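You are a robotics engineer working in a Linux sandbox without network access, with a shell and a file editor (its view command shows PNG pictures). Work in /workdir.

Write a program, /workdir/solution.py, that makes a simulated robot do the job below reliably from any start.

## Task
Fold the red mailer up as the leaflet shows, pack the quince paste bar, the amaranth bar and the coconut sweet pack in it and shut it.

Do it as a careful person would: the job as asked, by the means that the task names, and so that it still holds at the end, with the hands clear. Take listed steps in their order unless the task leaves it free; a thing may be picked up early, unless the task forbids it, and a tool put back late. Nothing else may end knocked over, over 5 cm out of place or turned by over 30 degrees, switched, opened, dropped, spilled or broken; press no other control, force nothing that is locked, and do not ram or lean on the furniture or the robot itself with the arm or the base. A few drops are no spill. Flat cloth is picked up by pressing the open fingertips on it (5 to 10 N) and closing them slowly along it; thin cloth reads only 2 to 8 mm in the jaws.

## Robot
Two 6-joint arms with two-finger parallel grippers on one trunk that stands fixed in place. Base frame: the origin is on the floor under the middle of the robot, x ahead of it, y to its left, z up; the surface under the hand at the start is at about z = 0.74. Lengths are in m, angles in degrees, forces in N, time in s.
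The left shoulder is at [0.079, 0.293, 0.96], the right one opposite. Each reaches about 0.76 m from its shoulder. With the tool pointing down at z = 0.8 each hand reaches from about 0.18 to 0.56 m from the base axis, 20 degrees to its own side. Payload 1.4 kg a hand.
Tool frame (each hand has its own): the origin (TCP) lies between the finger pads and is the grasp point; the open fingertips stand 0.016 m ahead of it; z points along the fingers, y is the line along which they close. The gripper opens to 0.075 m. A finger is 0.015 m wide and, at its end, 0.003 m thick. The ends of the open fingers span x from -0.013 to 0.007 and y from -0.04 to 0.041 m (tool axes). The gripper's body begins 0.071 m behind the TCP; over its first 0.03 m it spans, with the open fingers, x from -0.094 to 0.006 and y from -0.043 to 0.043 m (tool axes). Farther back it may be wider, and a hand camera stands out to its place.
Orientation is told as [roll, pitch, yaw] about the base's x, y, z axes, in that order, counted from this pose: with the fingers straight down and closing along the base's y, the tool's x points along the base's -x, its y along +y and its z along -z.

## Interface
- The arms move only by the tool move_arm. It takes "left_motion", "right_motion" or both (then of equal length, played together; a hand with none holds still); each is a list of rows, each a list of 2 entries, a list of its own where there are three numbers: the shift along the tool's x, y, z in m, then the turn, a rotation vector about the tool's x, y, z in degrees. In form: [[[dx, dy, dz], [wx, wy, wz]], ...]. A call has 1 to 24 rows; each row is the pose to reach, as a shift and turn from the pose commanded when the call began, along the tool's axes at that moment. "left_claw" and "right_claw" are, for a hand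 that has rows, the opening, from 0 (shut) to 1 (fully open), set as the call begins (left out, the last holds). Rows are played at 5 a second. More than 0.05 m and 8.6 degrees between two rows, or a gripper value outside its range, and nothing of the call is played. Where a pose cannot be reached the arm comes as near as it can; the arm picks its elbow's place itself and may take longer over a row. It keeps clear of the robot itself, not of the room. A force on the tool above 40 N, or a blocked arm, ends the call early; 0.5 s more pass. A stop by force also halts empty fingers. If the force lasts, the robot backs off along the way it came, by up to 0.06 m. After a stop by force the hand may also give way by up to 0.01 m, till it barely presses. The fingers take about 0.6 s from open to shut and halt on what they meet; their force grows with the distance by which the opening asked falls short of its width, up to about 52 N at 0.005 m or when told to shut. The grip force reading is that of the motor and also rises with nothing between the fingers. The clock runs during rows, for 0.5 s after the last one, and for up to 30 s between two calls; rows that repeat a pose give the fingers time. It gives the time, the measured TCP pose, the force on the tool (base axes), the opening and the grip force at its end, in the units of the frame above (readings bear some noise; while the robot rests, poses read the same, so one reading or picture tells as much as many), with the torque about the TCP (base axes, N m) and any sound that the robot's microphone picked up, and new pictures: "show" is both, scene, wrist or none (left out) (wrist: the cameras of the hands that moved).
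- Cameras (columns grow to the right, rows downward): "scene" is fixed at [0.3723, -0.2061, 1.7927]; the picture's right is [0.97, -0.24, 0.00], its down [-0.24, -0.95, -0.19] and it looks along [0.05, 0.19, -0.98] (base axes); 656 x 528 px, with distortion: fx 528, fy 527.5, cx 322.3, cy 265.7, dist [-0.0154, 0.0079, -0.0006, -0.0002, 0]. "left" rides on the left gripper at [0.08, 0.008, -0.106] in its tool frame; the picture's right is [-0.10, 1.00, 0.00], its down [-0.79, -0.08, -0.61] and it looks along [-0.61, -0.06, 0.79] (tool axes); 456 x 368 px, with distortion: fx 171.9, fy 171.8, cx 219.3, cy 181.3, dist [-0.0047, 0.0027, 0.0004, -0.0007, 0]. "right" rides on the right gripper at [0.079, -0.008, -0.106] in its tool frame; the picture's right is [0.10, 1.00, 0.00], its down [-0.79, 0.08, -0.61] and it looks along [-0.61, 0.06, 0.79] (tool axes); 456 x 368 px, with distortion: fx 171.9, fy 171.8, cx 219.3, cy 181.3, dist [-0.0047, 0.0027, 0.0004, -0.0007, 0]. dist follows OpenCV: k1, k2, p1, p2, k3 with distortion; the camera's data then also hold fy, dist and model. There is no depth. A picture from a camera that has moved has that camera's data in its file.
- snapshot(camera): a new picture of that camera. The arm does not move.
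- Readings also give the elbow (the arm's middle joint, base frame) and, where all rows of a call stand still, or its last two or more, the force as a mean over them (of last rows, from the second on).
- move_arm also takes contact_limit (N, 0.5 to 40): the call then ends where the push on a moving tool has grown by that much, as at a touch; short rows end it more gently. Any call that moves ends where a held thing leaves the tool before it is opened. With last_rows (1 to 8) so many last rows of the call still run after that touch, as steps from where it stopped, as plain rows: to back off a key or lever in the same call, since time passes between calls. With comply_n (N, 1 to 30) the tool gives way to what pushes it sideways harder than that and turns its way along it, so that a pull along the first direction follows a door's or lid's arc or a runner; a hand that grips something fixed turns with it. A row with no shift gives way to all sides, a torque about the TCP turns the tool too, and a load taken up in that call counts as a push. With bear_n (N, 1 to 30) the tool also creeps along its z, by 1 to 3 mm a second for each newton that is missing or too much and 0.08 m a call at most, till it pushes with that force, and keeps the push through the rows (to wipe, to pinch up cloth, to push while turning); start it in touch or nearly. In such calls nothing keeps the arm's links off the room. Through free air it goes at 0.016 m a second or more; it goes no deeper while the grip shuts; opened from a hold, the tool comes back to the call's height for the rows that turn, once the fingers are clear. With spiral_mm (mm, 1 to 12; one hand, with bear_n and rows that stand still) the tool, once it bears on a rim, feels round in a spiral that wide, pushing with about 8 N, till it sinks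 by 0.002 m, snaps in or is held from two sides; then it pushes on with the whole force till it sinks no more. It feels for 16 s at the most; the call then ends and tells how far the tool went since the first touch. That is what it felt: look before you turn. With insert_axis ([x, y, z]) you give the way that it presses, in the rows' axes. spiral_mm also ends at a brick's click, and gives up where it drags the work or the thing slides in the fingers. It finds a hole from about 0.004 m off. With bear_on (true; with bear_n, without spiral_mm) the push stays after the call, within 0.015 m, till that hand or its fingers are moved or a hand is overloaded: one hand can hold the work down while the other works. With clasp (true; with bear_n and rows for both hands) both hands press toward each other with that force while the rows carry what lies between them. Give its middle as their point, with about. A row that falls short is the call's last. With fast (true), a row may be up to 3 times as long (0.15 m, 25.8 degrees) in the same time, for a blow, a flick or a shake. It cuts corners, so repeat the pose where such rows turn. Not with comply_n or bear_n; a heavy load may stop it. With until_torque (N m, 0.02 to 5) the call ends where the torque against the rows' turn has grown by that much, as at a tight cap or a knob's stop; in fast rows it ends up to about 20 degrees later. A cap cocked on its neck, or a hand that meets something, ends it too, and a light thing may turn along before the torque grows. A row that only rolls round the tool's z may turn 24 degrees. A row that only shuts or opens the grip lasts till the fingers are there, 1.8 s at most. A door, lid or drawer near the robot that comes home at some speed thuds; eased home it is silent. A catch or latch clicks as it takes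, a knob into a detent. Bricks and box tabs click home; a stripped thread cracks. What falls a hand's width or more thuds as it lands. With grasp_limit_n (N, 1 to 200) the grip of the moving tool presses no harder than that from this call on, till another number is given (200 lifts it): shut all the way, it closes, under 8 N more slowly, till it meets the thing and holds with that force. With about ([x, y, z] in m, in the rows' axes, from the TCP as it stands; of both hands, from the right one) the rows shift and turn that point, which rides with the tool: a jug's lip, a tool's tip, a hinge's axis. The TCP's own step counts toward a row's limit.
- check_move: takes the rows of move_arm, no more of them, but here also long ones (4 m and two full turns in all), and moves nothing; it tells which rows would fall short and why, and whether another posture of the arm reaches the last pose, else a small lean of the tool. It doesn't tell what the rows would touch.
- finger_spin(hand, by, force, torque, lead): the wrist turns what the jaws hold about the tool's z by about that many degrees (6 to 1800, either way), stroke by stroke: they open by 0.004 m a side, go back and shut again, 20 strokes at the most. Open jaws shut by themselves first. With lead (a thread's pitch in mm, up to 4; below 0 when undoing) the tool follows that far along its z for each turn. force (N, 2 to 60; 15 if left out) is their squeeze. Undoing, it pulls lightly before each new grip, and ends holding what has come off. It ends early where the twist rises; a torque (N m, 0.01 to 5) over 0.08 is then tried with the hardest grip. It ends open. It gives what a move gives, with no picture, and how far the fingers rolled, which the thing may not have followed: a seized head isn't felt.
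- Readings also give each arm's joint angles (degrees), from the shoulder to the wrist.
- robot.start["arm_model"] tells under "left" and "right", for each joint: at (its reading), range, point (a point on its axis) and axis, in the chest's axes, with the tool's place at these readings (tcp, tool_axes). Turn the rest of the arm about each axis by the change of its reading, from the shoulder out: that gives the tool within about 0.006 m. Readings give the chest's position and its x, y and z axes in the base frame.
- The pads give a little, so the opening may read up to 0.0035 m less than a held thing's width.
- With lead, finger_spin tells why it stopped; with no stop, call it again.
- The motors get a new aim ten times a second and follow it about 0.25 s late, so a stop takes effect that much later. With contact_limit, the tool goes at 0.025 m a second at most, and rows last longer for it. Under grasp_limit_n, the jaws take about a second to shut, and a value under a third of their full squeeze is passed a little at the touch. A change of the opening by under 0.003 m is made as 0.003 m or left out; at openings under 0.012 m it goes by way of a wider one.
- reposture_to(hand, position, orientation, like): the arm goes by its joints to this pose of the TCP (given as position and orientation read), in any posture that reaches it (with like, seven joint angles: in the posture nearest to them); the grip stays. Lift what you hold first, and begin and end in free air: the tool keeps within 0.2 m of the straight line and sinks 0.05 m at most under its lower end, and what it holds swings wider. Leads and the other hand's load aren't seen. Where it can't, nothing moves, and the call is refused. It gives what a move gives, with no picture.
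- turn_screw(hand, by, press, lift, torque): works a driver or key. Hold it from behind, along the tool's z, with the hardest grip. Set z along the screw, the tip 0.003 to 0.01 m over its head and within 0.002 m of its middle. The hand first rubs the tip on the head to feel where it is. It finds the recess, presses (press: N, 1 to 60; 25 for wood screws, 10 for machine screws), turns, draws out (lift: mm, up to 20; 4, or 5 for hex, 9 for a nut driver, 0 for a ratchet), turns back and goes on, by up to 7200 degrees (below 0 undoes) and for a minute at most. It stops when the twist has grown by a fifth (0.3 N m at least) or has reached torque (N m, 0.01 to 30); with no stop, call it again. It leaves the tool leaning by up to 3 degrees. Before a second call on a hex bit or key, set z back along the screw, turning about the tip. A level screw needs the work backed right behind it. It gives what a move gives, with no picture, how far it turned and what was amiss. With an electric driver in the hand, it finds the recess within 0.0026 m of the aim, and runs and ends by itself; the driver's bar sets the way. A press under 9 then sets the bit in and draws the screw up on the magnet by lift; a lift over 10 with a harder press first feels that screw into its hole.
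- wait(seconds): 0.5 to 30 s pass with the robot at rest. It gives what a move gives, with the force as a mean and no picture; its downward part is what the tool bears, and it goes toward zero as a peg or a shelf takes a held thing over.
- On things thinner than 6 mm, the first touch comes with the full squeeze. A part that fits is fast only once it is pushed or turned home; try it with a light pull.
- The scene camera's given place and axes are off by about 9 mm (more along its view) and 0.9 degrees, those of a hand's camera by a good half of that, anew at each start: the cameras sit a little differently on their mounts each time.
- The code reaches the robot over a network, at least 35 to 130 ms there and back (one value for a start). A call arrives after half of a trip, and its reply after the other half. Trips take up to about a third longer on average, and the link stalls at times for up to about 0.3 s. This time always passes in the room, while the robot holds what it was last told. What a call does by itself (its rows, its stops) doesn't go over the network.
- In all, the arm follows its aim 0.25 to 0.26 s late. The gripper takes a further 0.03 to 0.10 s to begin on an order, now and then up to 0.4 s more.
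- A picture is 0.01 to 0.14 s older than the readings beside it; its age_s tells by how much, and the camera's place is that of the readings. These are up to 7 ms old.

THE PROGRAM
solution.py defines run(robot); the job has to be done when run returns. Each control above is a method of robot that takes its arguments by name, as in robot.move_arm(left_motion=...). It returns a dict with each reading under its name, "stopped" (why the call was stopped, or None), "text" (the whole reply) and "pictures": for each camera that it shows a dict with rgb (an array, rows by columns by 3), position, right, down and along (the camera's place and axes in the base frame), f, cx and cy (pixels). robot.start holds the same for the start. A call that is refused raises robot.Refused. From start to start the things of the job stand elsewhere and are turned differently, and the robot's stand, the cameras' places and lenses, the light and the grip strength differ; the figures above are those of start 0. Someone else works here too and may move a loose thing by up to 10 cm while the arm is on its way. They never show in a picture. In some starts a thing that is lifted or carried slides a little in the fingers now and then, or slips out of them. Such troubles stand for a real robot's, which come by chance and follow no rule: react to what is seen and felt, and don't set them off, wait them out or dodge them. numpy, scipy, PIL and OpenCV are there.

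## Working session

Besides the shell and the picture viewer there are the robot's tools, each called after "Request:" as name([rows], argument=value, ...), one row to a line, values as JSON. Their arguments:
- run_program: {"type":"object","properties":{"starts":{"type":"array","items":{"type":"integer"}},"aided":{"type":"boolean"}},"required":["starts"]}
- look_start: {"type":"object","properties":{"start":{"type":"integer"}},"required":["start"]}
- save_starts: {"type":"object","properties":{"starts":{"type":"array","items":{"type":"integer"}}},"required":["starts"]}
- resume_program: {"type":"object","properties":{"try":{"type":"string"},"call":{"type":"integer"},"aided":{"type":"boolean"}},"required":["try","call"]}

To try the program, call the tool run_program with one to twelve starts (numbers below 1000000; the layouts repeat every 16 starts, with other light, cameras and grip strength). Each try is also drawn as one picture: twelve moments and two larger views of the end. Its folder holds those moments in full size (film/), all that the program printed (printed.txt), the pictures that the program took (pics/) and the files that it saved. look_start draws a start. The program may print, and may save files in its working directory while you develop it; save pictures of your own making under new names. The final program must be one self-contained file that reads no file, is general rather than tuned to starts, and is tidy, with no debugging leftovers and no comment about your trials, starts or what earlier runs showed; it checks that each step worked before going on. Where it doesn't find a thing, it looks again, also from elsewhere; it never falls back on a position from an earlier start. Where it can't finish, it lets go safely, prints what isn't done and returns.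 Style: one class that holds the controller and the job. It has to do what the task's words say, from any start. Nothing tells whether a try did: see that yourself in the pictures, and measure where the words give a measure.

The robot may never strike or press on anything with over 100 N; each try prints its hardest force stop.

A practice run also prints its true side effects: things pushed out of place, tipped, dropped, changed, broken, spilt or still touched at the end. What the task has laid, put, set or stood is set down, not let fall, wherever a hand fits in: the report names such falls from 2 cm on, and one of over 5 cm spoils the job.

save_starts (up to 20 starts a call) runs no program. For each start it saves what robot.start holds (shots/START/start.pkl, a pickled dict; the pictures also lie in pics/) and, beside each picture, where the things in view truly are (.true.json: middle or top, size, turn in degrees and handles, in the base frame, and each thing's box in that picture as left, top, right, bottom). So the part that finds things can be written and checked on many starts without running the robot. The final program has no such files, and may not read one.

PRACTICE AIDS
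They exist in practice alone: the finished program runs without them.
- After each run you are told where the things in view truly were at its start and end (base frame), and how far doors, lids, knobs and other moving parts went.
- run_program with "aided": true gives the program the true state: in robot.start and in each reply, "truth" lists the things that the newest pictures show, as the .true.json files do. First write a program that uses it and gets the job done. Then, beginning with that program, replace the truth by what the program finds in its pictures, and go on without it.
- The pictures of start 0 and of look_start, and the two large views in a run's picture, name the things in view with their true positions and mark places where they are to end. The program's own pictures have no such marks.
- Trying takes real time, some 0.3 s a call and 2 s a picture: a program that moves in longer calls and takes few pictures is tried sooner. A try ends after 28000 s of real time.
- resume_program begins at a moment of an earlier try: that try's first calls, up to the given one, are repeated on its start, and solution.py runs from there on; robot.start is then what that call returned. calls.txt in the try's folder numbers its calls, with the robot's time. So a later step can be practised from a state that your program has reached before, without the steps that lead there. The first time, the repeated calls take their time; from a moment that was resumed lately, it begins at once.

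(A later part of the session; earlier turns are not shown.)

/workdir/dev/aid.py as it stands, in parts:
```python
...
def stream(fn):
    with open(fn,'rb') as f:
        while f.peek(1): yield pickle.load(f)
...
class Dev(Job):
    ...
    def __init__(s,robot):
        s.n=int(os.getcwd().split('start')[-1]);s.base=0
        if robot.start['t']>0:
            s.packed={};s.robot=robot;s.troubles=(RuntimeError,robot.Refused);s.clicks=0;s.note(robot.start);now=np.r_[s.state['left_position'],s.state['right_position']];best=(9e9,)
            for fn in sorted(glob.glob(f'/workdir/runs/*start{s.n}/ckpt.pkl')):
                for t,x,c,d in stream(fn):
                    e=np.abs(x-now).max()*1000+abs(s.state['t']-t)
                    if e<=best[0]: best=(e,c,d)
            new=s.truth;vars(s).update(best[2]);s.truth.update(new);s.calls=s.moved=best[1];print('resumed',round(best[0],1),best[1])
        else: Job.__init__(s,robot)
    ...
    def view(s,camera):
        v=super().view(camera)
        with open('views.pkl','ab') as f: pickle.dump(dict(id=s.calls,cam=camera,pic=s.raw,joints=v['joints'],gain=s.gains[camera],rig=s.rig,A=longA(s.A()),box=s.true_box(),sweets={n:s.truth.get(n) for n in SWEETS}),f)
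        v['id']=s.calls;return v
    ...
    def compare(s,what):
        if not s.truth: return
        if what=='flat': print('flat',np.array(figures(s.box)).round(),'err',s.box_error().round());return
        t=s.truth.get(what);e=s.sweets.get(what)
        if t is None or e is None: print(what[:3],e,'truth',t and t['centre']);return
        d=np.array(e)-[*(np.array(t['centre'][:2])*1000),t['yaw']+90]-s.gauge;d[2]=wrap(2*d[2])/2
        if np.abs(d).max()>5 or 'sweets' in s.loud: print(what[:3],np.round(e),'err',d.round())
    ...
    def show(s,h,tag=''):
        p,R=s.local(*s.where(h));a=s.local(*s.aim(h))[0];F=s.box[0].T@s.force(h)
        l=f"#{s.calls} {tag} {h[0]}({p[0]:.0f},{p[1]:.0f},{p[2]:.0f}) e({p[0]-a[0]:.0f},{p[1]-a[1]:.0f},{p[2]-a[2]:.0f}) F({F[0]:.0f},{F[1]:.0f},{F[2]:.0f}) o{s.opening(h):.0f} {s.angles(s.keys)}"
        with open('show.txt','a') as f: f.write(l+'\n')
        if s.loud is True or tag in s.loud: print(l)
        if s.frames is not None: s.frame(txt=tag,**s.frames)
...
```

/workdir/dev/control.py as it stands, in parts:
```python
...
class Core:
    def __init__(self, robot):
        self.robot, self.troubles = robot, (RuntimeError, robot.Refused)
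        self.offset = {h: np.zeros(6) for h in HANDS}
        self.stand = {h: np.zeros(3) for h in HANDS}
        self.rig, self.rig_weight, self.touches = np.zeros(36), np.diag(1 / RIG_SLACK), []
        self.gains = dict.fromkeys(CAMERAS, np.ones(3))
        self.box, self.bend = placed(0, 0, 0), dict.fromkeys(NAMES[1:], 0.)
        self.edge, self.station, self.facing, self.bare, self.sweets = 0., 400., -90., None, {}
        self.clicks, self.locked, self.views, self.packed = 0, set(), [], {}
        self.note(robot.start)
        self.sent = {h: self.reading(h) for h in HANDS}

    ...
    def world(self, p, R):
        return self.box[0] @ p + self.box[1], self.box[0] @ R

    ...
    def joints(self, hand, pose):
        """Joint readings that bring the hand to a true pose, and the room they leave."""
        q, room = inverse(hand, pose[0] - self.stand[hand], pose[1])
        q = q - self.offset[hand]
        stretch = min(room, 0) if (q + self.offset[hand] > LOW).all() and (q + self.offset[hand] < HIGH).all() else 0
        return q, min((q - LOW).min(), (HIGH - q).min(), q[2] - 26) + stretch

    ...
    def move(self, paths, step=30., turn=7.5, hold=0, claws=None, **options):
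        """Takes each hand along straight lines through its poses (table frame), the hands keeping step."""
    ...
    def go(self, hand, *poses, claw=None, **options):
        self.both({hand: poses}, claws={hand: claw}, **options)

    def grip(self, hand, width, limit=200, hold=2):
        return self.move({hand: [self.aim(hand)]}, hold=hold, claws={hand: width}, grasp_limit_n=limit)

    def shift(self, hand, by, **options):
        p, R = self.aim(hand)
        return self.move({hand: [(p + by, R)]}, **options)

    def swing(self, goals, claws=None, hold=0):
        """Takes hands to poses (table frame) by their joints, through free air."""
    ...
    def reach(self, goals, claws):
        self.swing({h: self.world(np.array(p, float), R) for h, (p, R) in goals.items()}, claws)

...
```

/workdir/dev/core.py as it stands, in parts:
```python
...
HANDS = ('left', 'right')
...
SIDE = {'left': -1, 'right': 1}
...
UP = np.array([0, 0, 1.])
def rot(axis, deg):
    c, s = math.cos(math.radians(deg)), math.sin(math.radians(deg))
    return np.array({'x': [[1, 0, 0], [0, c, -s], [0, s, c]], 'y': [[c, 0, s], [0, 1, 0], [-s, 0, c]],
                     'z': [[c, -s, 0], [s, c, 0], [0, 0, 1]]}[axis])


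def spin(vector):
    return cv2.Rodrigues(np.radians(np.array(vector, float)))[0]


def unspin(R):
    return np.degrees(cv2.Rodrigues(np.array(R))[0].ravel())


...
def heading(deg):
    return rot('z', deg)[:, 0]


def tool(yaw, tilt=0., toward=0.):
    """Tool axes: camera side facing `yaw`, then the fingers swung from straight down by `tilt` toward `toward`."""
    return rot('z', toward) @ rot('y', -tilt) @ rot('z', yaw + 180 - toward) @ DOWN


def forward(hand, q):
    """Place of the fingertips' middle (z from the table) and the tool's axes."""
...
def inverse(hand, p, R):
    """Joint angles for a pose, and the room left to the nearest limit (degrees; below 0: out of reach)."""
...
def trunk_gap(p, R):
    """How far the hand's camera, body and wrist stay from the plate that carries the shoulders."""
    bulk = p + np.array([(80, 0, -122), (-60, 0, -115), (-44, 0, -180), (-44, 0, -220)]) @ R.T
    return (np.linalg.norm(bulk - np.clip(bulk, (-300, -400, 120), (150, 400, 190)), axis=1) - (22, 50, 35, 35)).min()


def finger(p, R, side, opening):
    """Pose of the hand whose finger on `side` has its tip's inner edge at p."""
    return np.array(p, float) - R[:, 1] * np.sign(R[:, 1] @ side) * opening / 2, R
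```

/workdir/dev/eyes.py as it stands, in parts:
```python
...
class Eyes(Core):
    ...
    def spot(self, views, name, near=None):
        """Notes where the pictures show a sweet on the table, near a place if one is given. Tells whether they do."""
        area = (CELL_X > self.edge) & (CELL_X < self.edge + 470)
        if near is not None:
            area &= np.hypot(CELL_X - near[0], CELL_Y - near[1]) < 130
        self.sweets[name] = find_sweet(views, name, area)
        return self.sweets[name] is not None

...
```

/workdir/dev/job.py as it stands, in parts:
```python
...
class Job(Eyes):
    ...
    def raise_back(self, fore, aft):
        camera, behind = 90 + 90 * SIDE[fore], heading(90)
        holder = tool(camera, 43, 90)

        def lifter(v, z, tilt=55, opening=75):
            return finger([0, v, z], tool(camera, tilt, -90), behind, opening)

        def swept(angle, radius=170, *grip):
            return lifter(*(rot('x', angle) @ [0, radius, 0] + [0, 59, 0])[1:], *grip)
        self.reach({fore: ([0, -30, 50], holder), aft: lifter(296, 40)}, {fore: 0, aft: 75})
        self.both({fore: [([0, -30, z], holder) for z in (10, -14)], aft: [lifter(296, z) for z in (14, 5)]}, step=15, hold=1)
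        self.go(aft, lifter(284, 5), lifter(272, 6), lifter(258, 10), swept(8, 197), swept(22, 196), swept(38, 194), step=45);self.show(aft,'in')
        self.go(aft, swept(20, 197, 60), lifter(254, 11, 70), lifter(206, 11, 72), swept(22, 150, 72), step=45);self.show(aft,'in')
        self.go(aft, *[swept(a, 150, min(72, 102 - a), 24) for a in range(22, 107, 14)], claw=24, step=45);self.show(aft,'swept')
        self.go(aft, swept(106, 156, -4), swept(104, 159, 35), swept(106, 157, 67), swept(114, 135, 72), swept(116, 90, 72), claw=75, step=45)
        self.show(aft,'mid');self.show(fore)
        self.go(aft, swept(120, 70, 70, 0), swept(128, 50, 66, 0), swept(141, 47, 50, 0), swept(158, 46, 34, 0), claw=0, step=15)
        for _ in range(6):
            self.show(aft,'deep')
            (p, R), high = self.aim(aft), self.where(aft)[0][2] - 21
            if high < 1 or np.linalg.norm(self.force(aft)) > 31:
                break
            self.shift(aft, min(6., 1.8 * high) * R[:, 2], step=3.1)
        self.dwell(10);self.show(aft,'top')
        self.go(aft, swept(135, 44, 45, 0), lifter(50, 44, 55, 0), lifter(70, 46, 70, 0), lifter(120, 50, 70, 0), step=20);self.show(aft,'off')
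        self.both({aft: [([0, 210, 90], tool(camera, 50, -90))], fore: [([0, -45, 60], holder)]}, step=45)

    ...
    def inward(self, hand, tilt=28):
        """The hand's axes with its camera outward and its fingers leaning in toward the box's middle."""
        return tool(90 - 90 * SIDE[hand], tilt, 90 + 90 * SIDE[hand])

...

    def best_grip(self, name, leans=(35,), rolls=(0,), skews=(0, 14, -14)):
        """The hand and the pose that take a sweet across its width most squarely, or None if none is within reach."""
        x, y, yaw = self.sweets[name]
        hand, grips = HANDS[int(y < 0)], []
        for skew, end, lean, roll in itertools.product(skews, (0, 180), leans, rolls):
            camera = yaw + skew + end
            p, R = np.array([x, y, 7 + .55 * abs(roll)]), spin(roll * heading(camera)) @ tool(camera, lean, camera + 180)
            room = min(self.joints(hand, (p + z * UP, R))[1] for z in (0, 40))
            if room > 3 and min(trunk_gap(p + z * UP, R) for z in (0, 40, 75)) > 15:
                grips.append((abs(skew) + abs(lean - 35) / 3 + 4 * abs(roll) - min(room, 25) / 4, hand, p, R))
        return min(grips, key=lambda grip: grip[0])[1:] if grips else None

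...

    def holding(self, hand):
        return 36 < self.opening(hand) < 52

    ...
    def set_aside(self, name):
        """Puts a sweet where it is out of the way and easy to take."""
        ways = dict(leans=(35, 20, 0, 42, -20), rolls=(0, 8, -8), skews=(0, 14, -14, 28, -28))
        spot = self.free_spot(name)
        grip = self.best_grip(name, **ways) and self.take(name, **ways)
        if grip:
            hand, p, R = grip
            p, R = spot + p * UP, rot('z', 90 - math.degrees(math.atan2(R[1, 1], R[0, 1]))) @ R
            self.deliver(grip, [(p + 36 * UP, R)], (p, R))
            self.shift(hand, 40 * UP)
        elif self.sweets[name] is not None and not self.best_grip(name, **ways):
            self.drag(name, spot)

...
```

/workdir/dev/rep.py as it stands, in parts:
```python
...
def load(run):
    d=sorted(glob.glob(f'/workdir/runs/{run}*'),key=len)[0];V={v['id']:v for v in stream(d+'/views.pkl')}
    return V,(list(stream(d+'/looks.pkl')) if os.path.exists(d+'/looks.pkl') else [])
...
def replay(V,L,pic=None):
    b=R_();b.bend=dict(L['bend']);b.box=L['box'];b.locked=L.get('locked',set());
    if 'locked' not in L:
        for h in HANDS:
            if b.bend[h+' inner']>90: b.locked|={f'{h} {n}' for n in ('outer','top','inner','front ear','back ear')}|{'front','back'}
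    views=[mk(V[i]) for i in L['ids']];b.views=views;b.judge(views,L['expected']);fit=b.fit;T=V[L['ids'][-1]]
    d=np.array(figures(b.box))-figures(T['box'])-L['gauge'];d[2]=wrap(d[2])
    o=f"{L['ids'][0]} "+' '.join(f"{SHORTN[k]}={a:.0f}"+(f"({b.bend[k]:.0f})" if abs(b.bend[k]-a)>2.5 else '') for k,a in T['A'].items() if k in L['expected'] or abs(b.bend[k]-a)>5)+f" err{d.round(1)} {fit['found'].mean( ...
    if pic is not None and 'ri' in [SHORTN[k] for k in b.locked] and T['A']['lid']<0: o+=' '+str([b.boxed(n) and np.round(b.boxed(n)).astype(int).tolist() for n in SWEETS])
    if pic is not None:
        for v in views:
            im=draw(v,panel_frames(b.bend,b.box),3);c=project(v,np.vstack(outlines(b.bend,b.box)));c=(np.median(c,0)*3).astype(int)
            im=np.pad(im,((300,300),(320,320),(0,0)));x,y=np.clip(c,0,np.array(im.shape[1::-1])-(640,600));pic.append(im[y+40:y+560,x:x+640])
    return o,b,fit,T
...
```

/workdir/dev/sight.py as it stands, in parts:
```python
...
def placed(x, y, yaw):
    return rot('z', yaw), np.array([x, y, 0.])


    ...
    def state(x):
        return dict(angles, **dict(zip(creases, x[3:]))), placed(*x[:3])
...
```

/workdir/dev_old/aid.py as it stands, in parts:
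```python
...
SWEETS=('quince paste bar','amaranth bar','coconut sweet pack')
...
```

Request:
run_program(starts=[39])

```text
start 39: the program ran to its end; ended at 22 s after 261 calls; force stops 0; side effects: none; picture: runs/099_start39/film.png
truly, at the start (base frame, m): red mailer middle [0.407, 0.125, 0.741], turned 125.0 degrees; quince paste bar middle [0.263, 0.486, 0.75], turned 134.0 degrees; red mailer inside top [0.404, 0.123, 0.743], turned 125.0 degrees; amaranth bar middle [0.407, 0.454, 0.749], turned -173.0 degrees; coconut sweet pack middle [0.4, -0.289, 0.749], turned -179.0 degrees; red mailer lid middle [0.264, 0.025, 0.741], turned to -0.0 degrees (shut 90.0, open 0.0); red mailer tuck flap middle [0.196, -0.022, 0.741], turned to -0.0 degrees (shut 90.0, open 0.0); red mailer back wall middle [0.335, 0.074, 0.741], turned to -0.0 degrees (shut 90.0, open 0.0); red mailer left lid wing middle [0.325, -0.065, 0.741], turned to 0.0 degrees (shut 90.0, open 0.0); red mailer right inner wall middle [0.297, 0.282, 0.741], turned to 0.0 degrees (shut 90.0, open 0.0); red mailer right lid wing middle [0.201, 0.113, 0.741], turned to 0.0 degrees (shut 90.0, open 0.0); red mailer left back ear middle [0.405, -0.024, 0.741], turned to 0.0 degrees (shut 90.0, open 0.0); red mailer right wall top middle [0.316, 0.256, 0.741], turned to 0.0 degrees (shut 90.0, open 0.0); red mailer right outer wall middle [0.334, 0.229, 0.741], turned to -0.0 degrees (shut 90.0, open 0.0); red mailer right back ear middle [0.267, 0.174, 0.741], turned to 0.0 degrees (shut 90.0, open 0.0); red mailer right front ear middle [0.409, 0.274, 0.741], turned to -0.0 degrees (shut 90.0, open 0.0)
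truly, at the end (base frame, m): red mailer middle [0.407, 0.125, 0.741], turned 125.0 degrees; quince paste bar middle [0.263, 0.486, 0.75], turned 134.0 degrees; red mailer inside top [0.404, 0.123, 0.743], turned 125.0 degrees; amaranth bar middle [0.407, 0.454, 0.749], turned -173.0 degrees; coconut sweet pack middle [0.4, -0.289, 0.749], turned -179.0 degrees; red mailer right wall top middle [0.316, 0.256, 0.741], turned to 0.0 degrees (shut 90.0, open 0.0); red mailer right inner wall middle [0.297, 0.282, 0.741], turned to 0.0 degrees (shut 90.0, open 0.0); red mailer right outer wall middle [0.334, 0.229, 0.741], turned to -0.0 degrees (shut 90.0, open 0.0); red mailer right back ear middle [0.267, 0.174, 0.741], turned to 0.0 degrees (shut 90.0, open 0.0); red mailer right front ear middle [0.409, 0.274, 0.741], turned to -0.0 degrees (shut 90.0, open 0.0); red mailer right lid wing middle [0.201, 0.113, 0.741], turned to 0.0 degrees (shut 90.0, open 0.0); red mailer back wall middle [0.335, 0.074, 0.741], turned to -0.0 degrees (shut 90.0, open 0.0); red mailer left lid wing middle [0.325, -0.065, 0.741], turned to 0.0 degrees (shut 90.0, open 0.0); red mailer front wall middle [0.479, 0.175, 0.741], turned to 0.0 degrees (shut 90.0, open 0.0); red mailer lid middle [0.264, 0.025, 0.741], turned to -0.0 degrees (shut 90.0, open 0.0); red mailer tuck flap middle [0.196, -0.022, 0.741], turned to -0.0 degrees (shut 90.0, open 0.0)
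truly, parts that move: red mailer lid turns from 90 (shut) to 0 (open) degrees: -0 at the start, -0 to -0 on the way, -0 at the end; red mailer tuck flap turns from 90 (shut) to 0 (open) degrees: -0 at the start, -0 to -0 on the way, -0 at the end; red mailer back wall turns from 90 (shut) to 0 (open) degrees: -0 at the start, -0 to -0 on the way, -0 at the end; red mailer left lid wing turns from 90 (shut) to 0 (open) degrees: 0 at the start, 0 to 0 on the way, 0 at the end; red mailer right inner wall turns from 90 (shut) to 0 (open) degrees: 0 at the start, 0 to 0 on the way, 0 at the end; red mailer right lid wing turns from 90 (shut) to 0 (open) degrees: 0 at the start, 0 to 0 on the way, 0 at the end; red mailer left back ear turns from 90 (shut) to 0 (open) degrees: 0 at the start, 0 to 0 on the way, 0 at the end; red mailer right wall top turns from 90 (shut) to 0 (open) degrees: 0 at the start, 0 to 0 on the way, 0 at the end
{'stopped': None, 'text': "left hand would fall short: row 4, 5 (row 4: the arm would meet the robot's body; short by 0.017 m and 0.0 degrees; no clear posture reaches the last pose from here; it does with the tool turned by [-12.0, -2.0, -9.0] degrees about the base axes)", 'left hand would fall short': "row 4, 5 (row 4: the arm would meet the robot's body; short by 0.017 m and 0.0 degrees; no clear posture reaches the last pose from here; it does with the tool turned by [-12.0, -2.0, -9.0] degrees about the base axes)", 'pictures': {}}
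{'stopped': None, 'text': 'every row is in reach', 'every row is in reach': '', 'pictures': {}}
```

```bash
cd /workdir/dev; cat > /tmp/t.py <<'E'
import sys,re;sys.path.insert(0,'/workdir/dev')
from aid import *
out=pickle.load(open('/workdir/runs/099_start39/probe.pkl','rb'))
D=[]
for poses,r in out:
    t=r['text'];m=re.search(r'short: row ([\d, ]+)',t);bad=[int(x) for x in re.findall(r'\d+',m[1])] if m else []
    why=re.search(r'\(row \d+: ([^;]*);',t)
    if bad and (bad[0]==1 or 'body' not in why[1]): print('skip',t[:120]);continue
    for k,(p,R) in enumerate(poses[1:],2):
        D.append((p,R,k in bad))
        if k in bad: break
print(len(D),sum(d[2] for d in D))
g=np.array([trunk_gap(p,R) for p,R,_ in D]);b=np.array([d[2] for d in D])
for lo in range(-20,80,10): k=(g>=lo)&(g<lo+10);print(lo,k.sum(),b[k].sum())
for (p,R,bad),gg in zip(D,g):
    if bad and gg>5:
        bulk = p + np.array([(80, 0, -122), (-60, 0, -115), (-44, 0, -180), (-44, 0, -220)]) @ R.T
        print(round(gg),inverse('left',p,R)[0].round(),bulk.round().astype(int).tolist())
pickle.dump(D,open('/tmp/D.pkl','wb'))
E
python /tmp/t.py
```

```text
skip left hand would fall short: row 1, 2, 3, 4, 5 (row 1: joint 6 at its end (1 is at the shoulder); short by 0.28 m and 119
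skip left hand would fall short: row 1, 2, 3, 4, 5 (row 1: joint 6 at its end (1 is at the shoulder); short by 0.213 m and 13
skip left hand would fall short: row 1, 2, 3, 4, 5 (row 1: joint 6 at its end (1 is at the shoulder); short by 0.234 m and 11
skip left hand would fall short: row 1, 2, 3, 4, 5 (row 1: joint 6 at its end (1 is at the shoulder); short by 0.116 m and 13
skip left hand would fall short: row 1, 2, 3, 4, 5 (row 1: joint 6 at its end (1 is at the shoulder); short by 0.239 m and 14
skip left hand would fall short: row 1, 2, 3, 4, 5 (row 1: joint 6 at its end (1 is at the shoulder); short by 0.206 m and 11
skip left hand would fall short: row 1, 2, 3, 4, 5 (row 1: joint 6 at its end (1 is at the shoulder); short by 0.302 m and 10
skip left hand would fall short: row 1, 2, 3, 4, 5 (row 1: joint 6 at its end (1 is at the shoulder); short by 0.25 m and 152
skip left hand would fall short: row 1, 2, 3, 4, 5 (row 1: joint 6 at its end (1 is at the shoulder); short by 0.274 m and 13
skip left hand would fall short: row 1 (row 1: joint 4 at its end (1 is at the shoulder); short by 0.021 m and 5.0 degrees; a
skip left hand would fall short: row 1, 2, 3, 4, 5 (row 1: joint 6 at its end (1 is at the shoulder); short by 0.241 m and 14
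skip left hand would fall short: row 1, 2, 3, 4, 5 (row 1: joint 6 at its end (1 is at the shoulder); short by 0.196 m and 12
skip left hand would fall short: row 1, 2, 3, 4, 5 (row 1: joint 6 at its end (1 is at the shoulder); short by 0.282 m and 11
806 85
-20 13 6
-10 35 14
0 69 27
10 51 15
20 103 15
30 123 4
40 89 2
50 155 2
60 130 0
70 32 0
20 [-60.  -2. 163.  -5.  63. -46.] [[79, 443, 86], [196, 461, 161], [147, 453, 205], [124, 450, 237]]
22 [ 18.  11. 153.  -4.  86. -12.] [[185, 282, 94], [300, 213, 136], [268, 232, 191], [256, 239, 229]]
16 [-44.   5. 143.  47.  76.  42.] [[201, 307, 224], [206, 436, 170], [206, 443, 236], [207, 456, 274]]
30 [ -21.    1.  155.   20.  110. -101.] [[205, 499, 199], [230, 373, 145], [231, 366, 211], [234, 352, 249]]
30 [ -58.    4.  138.   50.   57. -111.] [[132, 541, 136], [209, 451, 211], [176, 489, 255], [161, 506, 287]]
24 [  8.  -9. 155.  34.  90.  85.] [[196, 157, 179], [226, 294, 172], [223, 278, 237], [223, 278, 277]]
7 [-33.  -3. 157.  -9.  89.  -2.] [[178, 379, 111], [280, 440, 186], [237, 414, 230], [217, 403, 262]]
13 [-31. -13. 163.   1. 112.  34.] [[184, 322, 111], [223, 434, 186], [206, 386, 230], [199, 364, 262]]
8 [ 24. -14. 159.   5. 121.  42.] [[180, 202, 119], [276, 252, 208], [227, 226, 245], [203, 214, 275]]
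28 [-16.   4. 154.  20. 125.  88.] [[256, 285, 86], [228, 400, 161], [240, 351, 205], [245, 329, 237]]
15 [-16. -13. 163.   3. 113.  38.] [[186, 286, 111], [247, 388, 186], [221, 345, 230], [209, 325, 262]]
12 [ 39.   5. 145.  14. 122.  62.] [[183, 121, 111], [288, 176, 186], [244, 152, 230], [223, 142, 262]]
10 [ 48.   6. 138.  33. 132.  86.] [[182, 86, 119], [266, 155, 208], [223, 120, 245], [203, 103, 275]]
22 [ 31.  17. 144.   0.  97.  19.] [[186, 184, 94], [318, 158, 136], [281, 165, 191], [268, 168, 229]]
18 [  2. -15. 158.  31.  71. -73.] [[190, 389, 144], [224, 260, 186], [214, 296, 241], [211, 309, 279]]
56 [-55.   0. 140.  40.  90.  53.] [[227, 366, 204], [184, 500, 197], [189, 485, 262], [189, 485, 302]]
6 [ 23.  -7. 157.  11. 120.  57.] [[176, 184, 111], [270, 257, 186], [230, 226, 230], [212, 212, 262]]
8 [ 26.  -3. 157.  -6. 103.  19.] [[178, 213, 111], [297, 207, 186], [247, 209, 230], [224, 210, 262]]
7 [  3. -10. 162.  -4. 105.  22.] [[177, 264, 111], [286, 312, 186], [240, 291, 230], [219, 282, 262]]
17 [ -5.  -6. 155.  33. 125.  94.] [[234, 247, 111], [217, 364, 186], [224, 314, 230], [228, 292, 262]]
8 [  1. -11. 156.  40. 110. 103.] [[234, 202, 144], [208, 334, 186], [215, 297, 241], [218, 284, 279]]
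21 [ 31.  -0. 148.  31.  70.  95.] [[176, 73, 224], [232, 190, 170], [235, 196, 236], [241, 209, 274]]
22 [ 28.  -1. 149.  41. 108. -62.] [[226, 351, 224], [222, 221, 170], [222, 214, 236], [221, 201, 274]]
8 [ 58.  18. 127.  48. 105. -50.] [[251, 196, 224], [208, 74, 170], [206, 67, 236], [202, 54, 274]]
30 [ 48.  15. 136.  18.  73. -58.] [[272, 188, 119], [230, 61, 161], [241, 97, 216], [246, 110, 254]]
10 [ 27. -20. 158.  23.  60. -57.] [[203, 296, 136], [206, 178, 211], [205, 228, 255], [204, 251, 287]]
7 [-34.  -9. 157.  -6.  69. -25.] [[176, 413, 119], [284, 417, 208], [229, 415, 245], [202, 414, 275]]
9 [  -3.  -12.  158.   35.   90. -104.] [[235, 431, 179], [209, 293, 172], [212, 309, 237], [212, 309, 277]]
7 [-44.   1. 163.  -3.  52. -61.] [[136, 443, 69], [236, 400, 158], [185, 422, 195], [161, 433, 225]]
17 [-63. -11. 152.  31.  56. -75.] [[75, 478, 136], [190, 449, 211], [141, 462, 255], [119, 467, 287]]
15 [   1.   -8.  150.   50.   57. -111.] [[250, 361, 136], [211, 248, 211], [228, 296, 255], [235, 318, 287]]
8 [-43. -10. 148.  41.  90.  54.] [[209, 301, 204], [192, 440, 197], [194, 424, 262], [194, 424, 302]]
45 [-63.   8. 139.  46.  75.  48.] [[214, 375, 224], [163, 494, 170], [161, 500, 236], [155, 513, 274]]
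14 [ -32.  -10.  149.   41.   90. -113.] [[191, 519, 204], [214, 380, 197], [211, 396, 262], [211, 396, 302]]
33 [ 46.  18. 132.  26.  70. -79.] [[312, 176, 119], [233, 68, 161], [255, 98, 216], [263, 109, 254]]
9 [ 50.   5. 145.  -8. 107.  20.] [[181, 120, 119], [281, 77, 208], [230, 99, 245], [205, 109, 275]]
10 [-49.   3. 153.   8.  79. -31.] [[105, 432, 119], [233, 469, 161], [198, 459, 216], [185, 455, 254]]
21 [  27.    6.  143.   39.   56. -104.] [[295, 255, 111], [221, 162, 186], [253, 201, 230], [267, 219, 262]]
29 [ 20.   1. 154.  24.  90. -75.] [[241, 361, 154], [229, 222, 147], [230, 238, 212], [230, 238, 252]]
5 [-36. -10. 160.   8.  62. -50.] [[135, 425, 111], [248, 387, 186], [200, 403, 230], [178, 411, 262]]
32 [-58.  12. 135.  50.  79.  33.] [[192, 363, 224], [187, 492, 170], [187, 500, 236], [186, 513, 274]]
10 [-59.  -0. 154.  -9.  92.   2.] [[141, 431, 111], [196, 536, 186], [173, 491, 230], [162, 471, 262]]
12 [-14. -13. 151.  42.  90.  55.] [[181, 226, 204], [231, 357, 197], [225, 342, 262], [225, 342, 302]]
26 [-60.   4. 149.  -7. 100.  15.] [[167, 444, 111], [190, 561, 186], [180, 511, 230], [176, 489, 262]]
24 [-19.  14. 149.  -3.  87.  -9.] [[188, 362, 94], [320, 383, 136], [283, 377, 191], [270, 375, 229]]
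33 [ 32.   6. 150.  18.  71. 110.] [[204, 55, 199], [235, 181, 145], [237, 188, 211], [240, 201, 249]]
20 [ 20.  -5. 155.  38. 124. 103.] [[200, 176, 111], [220, 293, 186], [212, 243, 230], [208, 221, 262]]
52 [-54.  -0. 140.  40.  90.  54.] [[229, 361, 204], [187, 494, 197], [192, 479, 262], [192, 479, 302]]
17 [-50.  -6. 158.  -0.  68. -35.] [[118, 438, 111], [235, 458, 186], [185, 449, 230], [163, 445, 262]]
23 [-11.   1. 153.  30. 110. 103.] [[275, 245, 119], [223, 369, 161], [237, 334, 216], [243, 322, 254]]
7 [ 46.   8. 145.  -5. 104.  20.] [[177, 136, 111], [287, 91, 186], [241, 110, 230], [219, 119, 262]]
47 [-69.  12. 145.  25.  55. -93.] [[79, 537, 86], [188, 490, 161], [141, 510, 205], [120, 519, 237]]
16 [ -45.   -4.  146.   50.   57. -112.] [[160, 491, 136], [213, 385, 211], [191, 430, 255], [180, 451, 287]]
9 [  3. -17. 164.  -9.  95.   5.] [[181, 288, 119], [289, 296, 208], [234, 292, 245], [208, 290, 275]]
18 [ 63.  31. 106.  59. 102. -37.] [[244, 124, 224], [218, -2, 170], [217, -9, 236], [214, -23, 274]]
```

```bash
cd /workdir/dev; python - <<'E'
import re
s=open('job.py').read()
old=s[s.index("    def best_grip("):s.index("    def holding(")]
new='''    def best_grip(self, name, leans=(35,), rolls=(0,), skews=(0, 14, -14), least_gap=33):
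        """The hand and the pose that take a sweet across its width most squarely, or None if none is within reach."""
        x, y, yaw = self.sweets[name]
        hand, grips = HANDS[int(y < 0)], []
        for skew, end, lean, roll in itertools.product(skews, (0, 180), leans, rolls):
            camera = yaw + skew + end
            p, R = np.array([x, y, 7 + .55 * abs(roll)]), spin(roll * heading(camera)) @ tool(camera, lean, camera + 180)
            postures = [self.joints(hand, (p + z * UP, R)) for z in (0, 40, 75)]
            room, gap = min(room for _, room in postures[:2]), min(trunk_gap(*forward(hand, q)) for q, _ in postures)
            barred = any(np.linalg.norm(p - q) < 25 and np.linalg.norm(unspin(R @ S.T)) < 22 for q, S in self.barred)
            if room > 3 and gap > least_gap and not barred:
                grips.append((abs(skew) + abs(lean - 35) / 3 + 4 * abs(roll) - min(room, 25) / 4 - min(gap, 40), hand, p, R))
        return min(grips, key=lambda grip: grip[0])[1:] if grips else None

    def take(self, name, **ways):
        """Goes for a sweet, looks again from above it and grips it. Gives the grip, or None if the sweet has to be sought anew."""
        hand, p, R = self.best_grip(name, **ways)
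        self.swing({hand: (p + 75 * UP, R)}, {hand: 75}, hold=8)
        found = self.spot([self.view(hand)], name, near=p) and self.best_grip(name, **ways);self.compare(name)
        if found and found[0] == hand and np.linalg.norm(found[1] - p) < 25 and np.linalg.norm(unspin(found[2] @ R.T)) < 30:
            _, p, R = found
            if self.move({hand: [(p + 32 * UP, R)]}) and self.move({hand: [(p, R)]}, step=8, hold=1, contact_limit=12):
                self.grip(hand, 0, limit=5, hold=6);self.show(hand,'gripped')
                if self.holding(hand):
                    return found
            elif 'out of reach' in self.state['text']:
                self.barred.append((p, R))
            self.grip(hand, 75)
            self.shift(hand, 75 * UP)
        return None

'''
s=s.replace(old,new)
s=s.replace("skews=(0, 14, -14, 28, -28))\n        spot","skews=(0, 14, -14, 28, -28), least_gap=8)\n        spot")
s=s.replace("""self.go(aft, swept(106, 156, -4), swept(104, 159, 35), swept(106, 157, 67), swept(114, 135, 72), swept(116, 90, 72), claw=75, step=45)""",
"""self.go(aft, swept(106, 157, -4), swept(105, 162, 35), swept(111, 162, 64), swept(118, 159, 72), swept(118, 135, 72), swept(116, 90, 72),
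                claw=75, step=45)""")
open('job.py','w').write(s)
s=open('control.py').read()
s=s.replace("self.clicks, self.locked, self.views, self.packed = 0, set(), [], {}","self.clicks, self.locked, self.views, self.packed, self.barred = 0, set(), [], {}, []")
open('control.py','w').write(s)
s=open('aid.py').read()
s=s.replace("s.packed={};","s.packed={};s.barred=[];")
open('aid.py','w').write(s)
E
cat > /tmp/t.py <<'E'
import sys;sys.path.insert(0,'/workdir/dev')
from aid import *
ck=list(stream('/workdir/runs/098_start39/ckpt.pkl'))
d=[c for c in ck if c[2]==269][0][3]
b=Job.__new__(Job);vars(b).update(d);b.barred=[]
name=SWEETS[0];ways=dict(leans=(35, 20, 0, 42, -20), rolls=(0, 8, -8), skews=(0, 14, -14, 28, -28), least_gap=8)
print(b.best_grip(name),b.best_grip(name,**ways))
for x in (230,260,290,320,360):
    for y in (100,250,400,500):
        o=''
        for yaw in range(0,180,15):
            b.sweets[name]=np.array([x,y,yaw]);g=b.best_grip(name,**ways)
            o+='#' if b.best_grip(name) else '.' if not g else str(min(9,int(min(trunk_gap(*forward(g[0],b.joints(g[0],(g[1]+z*UP,g[2]))[0])) for z in (0,40,75))/10)))
        print(x,y,o,end=' | ')
    print()
# raise back rooms
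for box,fore,aft in ((placed(388,-55,0),'right','left'),(placed(410,-75,0),'right','left'),(placed(388,55,180),'left','right'),(placed(410,40,172),'left','right'),(placed(366,-55,8),'right','left')):
    b.box=box;camera, behind = 90 + 90 * SIDE[fore], heading(90)
    def lifter(v, z, tilt=55, opening=75): return finger([0, v, z], tool(camera, tilt, -90), behind, opening)
    def swept(angle, radius=170, *grip): return lifter(*(rot('x', angle) @ [0, radius, 0] + [0, 59, 0])[1:], *grip)
    print([round(b.joints(aft,b.world(*P))[1]) for P in (swept(106, 156, -4), swept(104, 159, 35), swept(106, 157, 67), swept(114, 135, 72),swept(106, 157, -4), swept(105, 162, 35), swept(111, 162, 64), swept(118, 159, 72), swept(118, 135, 72), swept(116, 90, 72))])
E
python /tmp/t.py
```

```text
None ('left', array([264.5, 492. ,   7. ]), array([[-0.7, -0.7,  0. ],
       [-0.7,  0.7,  0. ],
       [ 0. ,  0. , -1. ]]))
230 100 14#432243221 | 230 250 111222233221 | 230 400 111223433311 | 230 500 ###66####### | 
260 100 44#######554 | 260 250 4445#####554 | 260 400 4445#######4 | 260 500 ###4######## | 
290 100 77########43 | 290 250 734#######43 | 290 400 774######### | 290 500 ############ | 
320 100 66#########6 | 320 250 66#########6 | 320 400 66########## | 320 500 ############ | 
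360 100 ############ | 360 250 ############ | 360 400 ############ | 360 500 ############ | 
[-12, 46, 36, 33, -12, 46, 39, 35, 34, 32]
[-12, 40, 36, 34, -12, 39, 40, 36, 35, 33]
[-13, 46, 31, 29, -13, 46, 35, 31, 30, 27]
[-13, 50, 35, 33, -13, 49, 39, 35, 34, 32]
[-12, 56, 44, 43, -12, 55, 47, 45, 43, 38]
```

```bash
cd /workdir; tail -12 runs/098_start41/show.txt | sed -E 's/(lbe|lfe|rbe|rfe|li|lo|lt|ri|ro|rt|F)=[-0-9]+ //g' | cut -c1-160; grep -E "^  3(3[7-9]|4[0-9]) " runs/098_start41/moves.txt | cut -c1-200; cd dev; cat > /tmp/t.py <<'E'
import sys;sys.path.insert(0,'/workdir/dev')
from rep import *
for run in ('098_start41','098_start40','098_start39','098_start32'):
    V,LL=load(run)
    L=[L for L in LL if 'back' in L['expected']][0]
    print(replay(V,L)[0]);L['expected']['tuck']=3;print(replay(V,L)[0])
b=Job.__new__(Job);b.offset={h:np.zeros(6) for h in HANDS};b.stand={h:np.zeros(3) for h in HANDS};b.box=placed(388,0,-90);b.bend=dict(back=90,lid=-14)
for tuck in (-90,-68,-45,-20,0,40,80,108):
    R = rot('x', -14 + tuck) @ b.inward('right', 68)
    print(tuck,b.joints('right',b.world(b.on('tuck',52,250,tuck=tuck),R)))
E
python /tmp/t.py
```

```text
#314 down r(-10,9,22) e(-8,3,9) F(1,-5,14) o44 B=89 L=-14 T=-68 |4,5,-0 r-0,-0,0
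#327 pinched r(39,-61,39) e(-1,-2,1) F(0,1,1) o3 B=89 L=-14 T=-68 |0,-3,-0 r-0,-0,-0
#328 turned r(39,-59,39) e(-1,0,1) F(-0,3,-0) o3 B=89 L=-14 T=-68 |2,1,-0 r0,-0,-1
#340 hold l(-44,82,152) e(2,-1,2) F(-0,1,0) o3 B=90 L=-14 T=-68 lw=4 |32,-9,1 r0,0,-4
#341 swept r(74,82,111) e(21,-6,-9) F(29,2,8) o60 B=90 L=-20 T=-68 lw=15 rw=5 |-11,-26,0 r-0,-0,-11
#342 flat r(72,70,115) e(12,-4,-9) F(15,-3,2) o0 B=89 L=-11 T=-68 lw=11 rw=9 |-3,-29,9 r-9,1,-6
#355 hold l(-44,84,150) e(2,1,0) F(-1,-3,0) o3 B=90 L=-14 T=-67 lw=8 |25,-8,2 r0,1,-6
#356 swept r(72,79,114) e(19,-10,-6) F(25,-8,7) o60 B=90 L=-20 T=-68 lw=17 rw=4 |-16,-24,0 r-0,-0,-13
#357 flat r(73,66,117) e(13,-9,-7) F(14,0,2) o0 B=89 L=-17 T=-70 lw=14 rw=3 |-7,-21,2 r-1,0,-8
#370 hold l(-43,80,148) e(3,-4,-1) F(-0,2,1) o3 B=90 L=-15 T=-69 lw=4 |32,-13,1 r0,1,-3
#371 swept r(72,78,112) e(19,-11,-8) F(25,-8,7) o60 B=90 L=-19 T=-72 lw=17 rw=6 |-14,-28,0 r-0,-0,-11
#372 flat r(71,68,116) e(11,-8,-7) F(16,1,2) o0 B=89 L=-18 T=-71 lw=12 rw=8 |-2,-24,1 r-0,-0,-5
  337 peer:20 l e[1 1 0] dq[ 0.6 -0.2  0.1 -0.7  0.5  1. ] F[0 1 1] r e[ 0  1 -1] dq[ 0.3 -0.1  0.3 -0.8  0.3  0.7] F[0 2 1]
  338 fold_wing:275 l e[-1 -4  4] dq[ 0.1 -0.7  0.1  0.7  0.5  0.3] F[ 0 -1  1] r e[-2 -2  0] dq[ 0.3 -1.1  2.1 -1.7 -0.   0.8] F[-1 -6 -1]
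  339 fold_wing:276 l e[1 1 1] dq[ 0.2  0.1 -0.6  0.3  0.4  0.2] F[-1  6  1] r e[ 1 -1 -2] dq[-0.1  0.2  0.2  0.  -0.1 -0.4] F[0 4 0]
  340 fold_wing:277 l e[ 2 -1  2] dq[ 0.1  0.1 -0.5  0.5 -0.5  0.1] F[0 1 0]
  341 fold_wing:278 r e[21 -6 -9] dq[-1.5 -0.4  0.2  4.9  3.8 -1.1] F[29  2  8]
  342 fold_wing:279 r e[13 -4 -8] dq[-0.8  0.1  0.1  2.8  2.6  0.5] F[15 -3  2]
  343 fold_wing:280 r e[-2  1  0] dq[ 0.3 -0.8  1.2 -2.3 -0.1  1.5] F[-1 -3  0]
  344 fold_wing:281 l e[ 0  3 -2] dq[ 0.1  1.1 -1.8  0.8  0.3 -0.1] F[ 0  0 -2]
  345 peer:20 l e[ 4  2 -1] dq[ 1.3 -0.3  0.6 -1.9  0.4  1.8] F[ 0 -2 -1] r e[ 0  1 -2] dq[-0.   0.4  0.2 -0.3 -0.1  0. ] F[ 0 -1  0]
  349 peer:20 l e[-4 -3  1] dq[-0.7 -0.3  0.   1.  -0.5 -1.1] F[ 0 -2  0] r e[-3  1 -2] dq[ 0.5  0.4  0.1 -0.7  0.3  0.6] F[ 0 -2 -1]
136 B=96 L=-14 T=-68(3) lbe=-45 rbe=-45(-49) err[ 0.9 -0.2 -0.1] 0.83 [0, -8, -1349]
136 B=96 L=-14 T=-68 lbe=-45 rbe=-45(-48) err[ 1.2 -0.3 -0.1] 0.94 [-1442, 0, -3832]
145 B=96 L=-13 lbe=-45 rbe=-45(-47) err[ 1.8 -0.3  0.1] 0.92 [-14, 0, -776]
145 B=96 L=-13 T=6 lbe=-45 rbe=-45 err[ 1.8 -0.3  0.1] 0.92 [-9, 0, -963]
131 B=96(98) L=-13(-18) lbe=-45(-48) rbe=-45 err[ 1.7 -0.8 -0. ] 0.94 [-13, 0, -797]
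131 B=96(98) L=-13(-18) T=6 lbe=-45(-48) rbe=-45 err[ 1.7 -0.9 -0. ] 0.94 [-3, 0, -797]
132 B=96 L=-12 lbe=-44(-47) rbe=-44 err[1.7 1.4 0.1] 0.94 [0, -7, -901]
132 B=96 L=-12 T=-2 lbe=-44 rbe=-44 err[1.7 1.4 0.1] 0.95 [0, -1, -866]
-90 (array([  10.4,  100.7,   13.8,  181. ,   12.2, -101.9]), np.float64(-92.98601980411686))
-68 (array([ 10.3,  91.2,  13.8, 150.3,  11.9, -83. ]), np.float64(-62.31989392790021))
-45 (array([ 10.6,  82.3,  13.8, 120.7,  13.9, -66.8]), np.float64(-32.73477951627653))
-20 (array([ 11.4,  59.8,  44.8,  79.4,  18.1, -58.1]), np.float64(8.636660799588))
0 (array([ 12.4,  39.8,  77.4,  45.8,  22.3, -56.6]), np.float64(20.34112550979384))
40 (array([ 15.3,  18.7, 118.3,  -7.1,  31.7, -63.2]), np.float64(29.672593054648893))
80 (array([ 18.2,  23.3, 142.4, -61.8,  39.3, -78.4]), np.float64(26.24973263356985))
108 (array([ 18.8,  44.1, 143.5, -99.8,  40.8, -92. ]), np.float64(-11.824279444529324))
```

```bash
cd /workdir; grep -v click runs/098_start42/log.txt | sed -n '/lock the right/,/fold the right wing/p' | cut -c1-160; grep -E "^#(2[1-9][0-9]|3[0-9][0-9]) " runs/098_start42/show.txt | sed -E 's/(lbe|lfe|li|lo|lt|T|L)=[-0-9]+ //g' | cut -c1-140 | head -48; grep -B2 -A3 "^  197 " runs/098_start35/moves.txt | cut -c1-170
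```

```text
== lock the right side @212 t=337
look ro=51(47) rt=48(69) ri=66(50) [394.  -3. -90.] err [ 2. -0.  0.] 0.86 1s
== lock the right side @251 t=395
look ro=90 rt=78 ri=101 [397.  -1. -89.] err [ 2. -0. -0.] 0.88 1s
== lock the left side @280 t=438
look lo=90 lt=80 li=99 [404.  -4. -90.] err [ 2.  0. -0.] 0.82 1s
== pack the quince paste bar @313 t=486
qui [368. 528.  77.] err [-4.  8.  2.]
look  [404.  -4. -90.] err [ 2.  0. -0.] 0.83 1s
== pack the quince paste bar @323 t=501
qui [367. 526.  77.] err [-6.  7.  2.]
look  [404.  -4. -90.] err [ 2.  0. -0.] 0.83 1s
[52.  4.  1.] qui 50,5,13 y-1 t0 | ama -373,-131,8 y-84 t0 | coc 371,5,9 y-1 t0 | 
== pack the amaranth bar @340 t=532
look  [404.  -4. -90.] err [ 2.  1. -0.] 0.82 1s
[-55.  13.   4.] qui 50,5,13 y-1 t0 | ama -54,11,12 y-0 t0 | coc 371,6,9 y-1 t0 | 
== pack the coconut sweet pack @357 t=565
   ># 363 stopped in row 7 (right hand): the held thing left the tool; the commanded pose is now the measured one
look  [404.  -4. -90.] err [ 2.  1. -0.] 0.81 1s
== pack the coconut sweet pack @372 t=590
look  [404.  -4. -90.] err [ 2.  0. -0.] 0.81 1s
[-2.  2.  3.] qui 54,6,13 y-0 t0 | ama -56,11,12 y-0 t0 | coc -2,6,12 y1 t0 | 
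== set the box straight @393 t=622
look  [389.  -2. -90.] err [2. 1. 0.] 0.80 1s
== fold the right wing @406 t=642
#215 pinch l(-55,-60,36) e(0,-1,1) F(-0,-3,1) o2 B=88 F=90 rbe=74 rfe=71 |1,-3,1 r-0,-0,-0
#216 lift l(-56,-56,68) e(-1,-1,0) F(-1,-2,1) o2 B=88 F=84 rbe=74 rfe=71 |-1,-6,17 r-16,0,0
#217 under r(157,-30,25) e(1,2,-3) F(2,1,-1) o48 B=87 F=87 rbe=74 rfe=71 ri=4 ro=8 rt=4 |-10,-8,17 r-13,1,1
#218 lowered r(157,-30,25) e(1,2,-3) F(2,2,-1) o48 B=86 F=89 rbe=74 rfe=71 ri=7 ro=9 rt=8 |-2,1,1 r0,-0,1
#219 half r(139,-28,73) e(5,4,-6) F(1,3,-3) o48 B=86 F=88 rbe=78 rfe=83 ri=2 ro=43 rt=4 |3,6,2 r-0,-1,0
#220 up r(85,-32,105) e(1,0,-1) F(2,4,-2) o48 B=86 F=88 rbe=90 rfe=90 ri=4 ro=90 rt=7 |3,5,2 r-0,-1,-0
#221 over r(32,-31,92) e(-1,1,3) F(4,-3,3) o48 B=82 F=88 rbe=93 rfe=90 ri=12 ro=90 rt=72 |3,5,2 r0,-1,-0
#222 off r(154,-31,100) e(-1,1,0) F(-1,-1,1) o48 B=82 F=88 rbe=79 rfe=84 ri=1 ro=45 rt=34 |3,5,2 r0,-1,-0
#224 backed r(91,-11,86) e(2,4,2) F(9,-1,5) o75 B=82 F=88 rbe=90 rfe=90 ri=1 ro=90 rt=34 |-1,7,0 r0,-0,1
#225 rolled r(71,-12,51) e(-2,3,3) F(3,-1,2) o52 B=83 F=88 rbe=90 rfe=90 ri=40 ro=90 rt=69 |-2,7,0 r0,-0,1
#226 down r(78,-12,39) e(-1,3,4) F(0,-1,4) o40 B=83 F=88 rbe=90 rfe=90 ri=51 ro=90 rt=79 |-2,7,0 r0,-0,1
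#227 down r(80,-13,13) e(-2,2,2) F(-0,-0,2) o34 B=84 F=88 rbe=90 rfe=90 ri=64 ro=90 rt=90 |-2,7,0 r0,-0,1
#229 shut r(94,-13,14) e(-1,2,-1) F(0,-1,-3) o8 B=85 F=88 rbe=90 rfe=90 ri=110 ro=90 rt=70 |-1,6,1 r0,-0,1
#232 drag r(96,-16,26) e(2,-1,9) F(3,-7,31) o9 B=85 F=88 rbe=90 rfe=90 ri=110 ro=90 rt=70 |-1,6,0 r0,-0,1
#235 drag r(97,-17,26) e(2,-2,9) F(3,-7,30) o9 B=85 F=88 rbe=90 rfe=90 ri=110 ro=90 rt=70 |-0,6,0 r0,-0,1
#238 drag r(97,-18,25) e(3,-3,8) F(3,-8,31) o9 B=85 F=88 rbe=90 rfe=90 ri=110 ro=90 rt=70 |1,6,0 r-0,-0,1
#241 drag r(98,-18,25) e(3,-3,8) F(3,-6,29) o9 B=85 F=88 rbe=90 rfe=90 ri=110 ro=90 rt=70 |1,6,0 r-0,-0,1
#254 pinch l(-54,-59,35) e(1,-0,0) F(-1,-3,2) o2 B=84 F=90 rbe=82 rfe=86 ri=66 ro=48 rt=48 |-1,-1,1 r-0,-0,0
#256 backed r(90,-14,87) e(1,1,2) F(5,-0,5) o75 B=84 F=90 rbe=90 rfe=90 ri=66 ro=90 rt=48 |-2,-1,0 r0,0,0
#257 rolled r(73,-15,50) e(0,-0,2) F(3,-2,0) o52 B=83 F=90 rbe=89 rfe=89 ri=68 ro=86 rt=50 |-4,0,0 r0,0,1
#258 down r(79,-15,37) e(0,0,2) F(0,0,1) o40 B=83 F=90 rbe=89 rfe=89 ri=78 ro=86 rt=59 |-4,0,0 r0,0,1
#259 down r(80,-13,14) e(-2,2,3) F(-1,-1,2) o33 B=83 F=90 rbe=89 rfe=89 ri=89 ro=88 rt=66 |-4,0,0 r0,0,1
#261 shut r(94,-15,14) e(-0,0,-1) F(-0,0,0) o8 B=83 F=90 rbe=90 rfe=90 ri=111 ro=90 rt=69 |-1,-1,1 r0,-0,1
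#264 drag r(93,-14,26) e(-1,1,9) F(2,-6,25) o9 B=83 F=89 rbe=90 rfe=90 ri=109 ro=90 rt=71 |-2,1,1 r0,0,0
#267 drag r(94,-14,24) e(-1,1,7) F(2,-6,20) o10 B=84 F=89 rbe=90 rfe=90 ri=101 ro=90 rt=79 |-2,1,1 r0,0,1
#270 drag r(94,-13,25) e(-1,2,8) F(2,-7,21) o10 B=84 F=89 rbe=90 rfe=90 ri=101 ro=90 rt=79 |-2,1,0 r0,0,0
#283 pinch r(53,-60,35) e(-2,-1,-0) F(1,-2,1) o2 B=88 F=89 rbe=90 rfe=90 ri=101 ro=90 rt=78 |-1,-1,1 r0,-0,0
#284 lift r(55,-56,68) e(-0,-1,0) F(2,-2,-0) o2 B=88 F=89 rbe=90 rfe=90 ri=101 ro=90 rt=78 |1,-5,23 r-11,-1,-0
#285 under l(-156,-33,26) e(-0,-1,-2) F(-2,2,-2) o48 B=88 F=89 rbe=90 rfe=90 ri=101 ro=90 rt=78 |7,-4,21 r-11,-2,-1
#286 lowered l(-156,-33,26) e(-0,-1,-2) F(-1,1,-2) o48 B=88 F=90 rbe=90 rfe=90 ri=101 ro=90 rt=78 |1,2,1 r1,0,-0
#287 half l(-137,-31,74) e(-4,1,-5) F(-3,1,-0) o48 B=87 F=88 rbe=90 rfe=90 ri=101 ro=90 rt=78 |-2,5,3 r-0,1,0
#288 up l(-86,-33,102) e(-2,-1,-3) F(-2,0,-1) o48 B=88 F=88 rbe=90 rfe=90 ri=101 ro=90 rt=78 |-2,5,2 r0,1,0
#289 over l(-32,-32,93) e(2,-0,4) F(-2,-1,4) o48 B=88 F=88 rbe=90 rfe=90 ri=101 ro=90 rt=78 |-1,5,2 r0,1,0
#290 off l(-153,-31,102) e(1,1,2) F(0,-2,2) o48 B=88 F=89 rbe=90 rfe=90 ri=101 ro=90 rt=78 |-1,5,2 r-0,1,0
#292 backed l(-90,-12,87) e(-1,3,3) F(-10,-1,4) o75 B=88 F=89 rbe=90 rfe=90 ri=101 ro=90 rt=78 |4,6,0 r0,0,-1
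#293 rolled l(-71,-14,50) e(2,1,2) F(-2,-2,3) o52 B=88 F=89 rbe=90 rfe=90 ri=101 ro=90 rt=78 |4,7,-0 r-0,0,-1
#294 down l(-76,-13,39) e(3,2,4) F(-1,-2,5) o40 B=88 F=89 rbe=90 rfe=90 ri=101 ro=90 rt=78 |4,7,-0 r-0,0,-1
#295 down l(-80,-13,15) e(2,2,4) F(0,-0,3) o33 B=88 F=89 rbe=90 rfe=90 ri=101 ro=90 rt=78 |4,7,0 r0,0,-1
#297 shut l(-92,-14,16) e(3,1,1) F(1,2,-2) o8 B=88 F=89 rbe=90 rfe=90 ri=101 ro=90 rt=78 |3,6,0 r-0,0,-1
#300 drag l(-94,-16,28) e(1,-1,11) F(-2,-7,28) o9 B=88 F=89 rbe=90 rfe=90 ri=101 ro=90 rt=78 |3,6,0 r0,-0,-1
#303 drag l(-94,-16,27) e(0,-1,10) F(-2,-6,25) o9 B=88 F=88 rbe=90 rfe=90 ri=101 ro=90 rt=78 |2,6,0 r0,-0,-1
#328 gripped l(-528,-36,7) e(3,1,-0) F(0,-0,0) o44 B=89 F=89 rbe=90 rfe=90 ri=101 ro=90 rt=78 |0,-2,0 r-0,0,0
#330 down l(52,3,16) e(0,-3,3) F(-2,-1,1) o44 B=89 F=89 rbe=90 rfe=90 ri=101 ro=90 rt=78 |0,-2,-0 r-0,0,0
#345 gripped l(-374,-135,9) e(1,1,2) F(0,0,0) o44 B=89 F=89 rbe=90 rfe=90 ri=101 ro=90 rt=78 |0,-2,0 r-0,0,0
#347 down l(-53,9,17) e(-1,3,4) F(-1,-1,3) o44 B=89 F=89 rbe=90 rfe=90 ri=101 ro=90 rt=78 |0,-2,-0 r-0,0,0
#362 gripped r(375,2,8) e(3,1,1) F(0,-0,0) o44 B=89 F=89 rbe=90 rfe=90 ri=101 ro=90 rt=78 |1,-2,-0 r0,-0,0
#381 gripped r(294,-9,8) e(1,0,1) F(-0,1,-0) o44 B=89 F=89 rbe=90 rfe=90 ri=101 ro=90 rt=78 |1,-2,-0 r0,-0,0
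#383 down r(-1,5,14) e(1,-1,1) F(1,-1,2) o44 B=89 F=89 rbe=90 rfe=90 ri=101 ro=90 rt=78 |1,-2,-0 r0,-0,0
  195 crease_side:224 l e[ 2 -1  1] dq[ 0.4 -0.2  0.2 -0.2 -0.1  0.1] F[-1 -2  1] r e[ 0  0 -1] dq[ 0.   0.1 -0.1  0.   0.2 -0.1] F[-1 -1  0]
  196 crease_side:225 r e[ 2  1 -4] dq[-0.1  0.1  0.  -0.5  1.   0.1] F[ 2  2 -1]
  197 crease_side:226 l e[ 3 -1  5] dq[ 0.1 -0.4 -0.9  1.6 -0.7 -0.3] F[-2 -1  0]
  198 crease_side:227 r e[ 7  4 -6] dq[-0.4  0.1 -0.2  0.8  2.3 -1.2] F[ 2  4 -4]
  199 crease_side:228 r e[ 2  0 -1] dq[-0.3 -0.   0.3 -0.2 -0.  -0.4] F[ 1 -1 -2]
  200 crease_side:229 r e[0 2 3] dq[-0.1 -0.3  0.1 -0.7 -0.1  0.2] F[ 1 -2  4]
```

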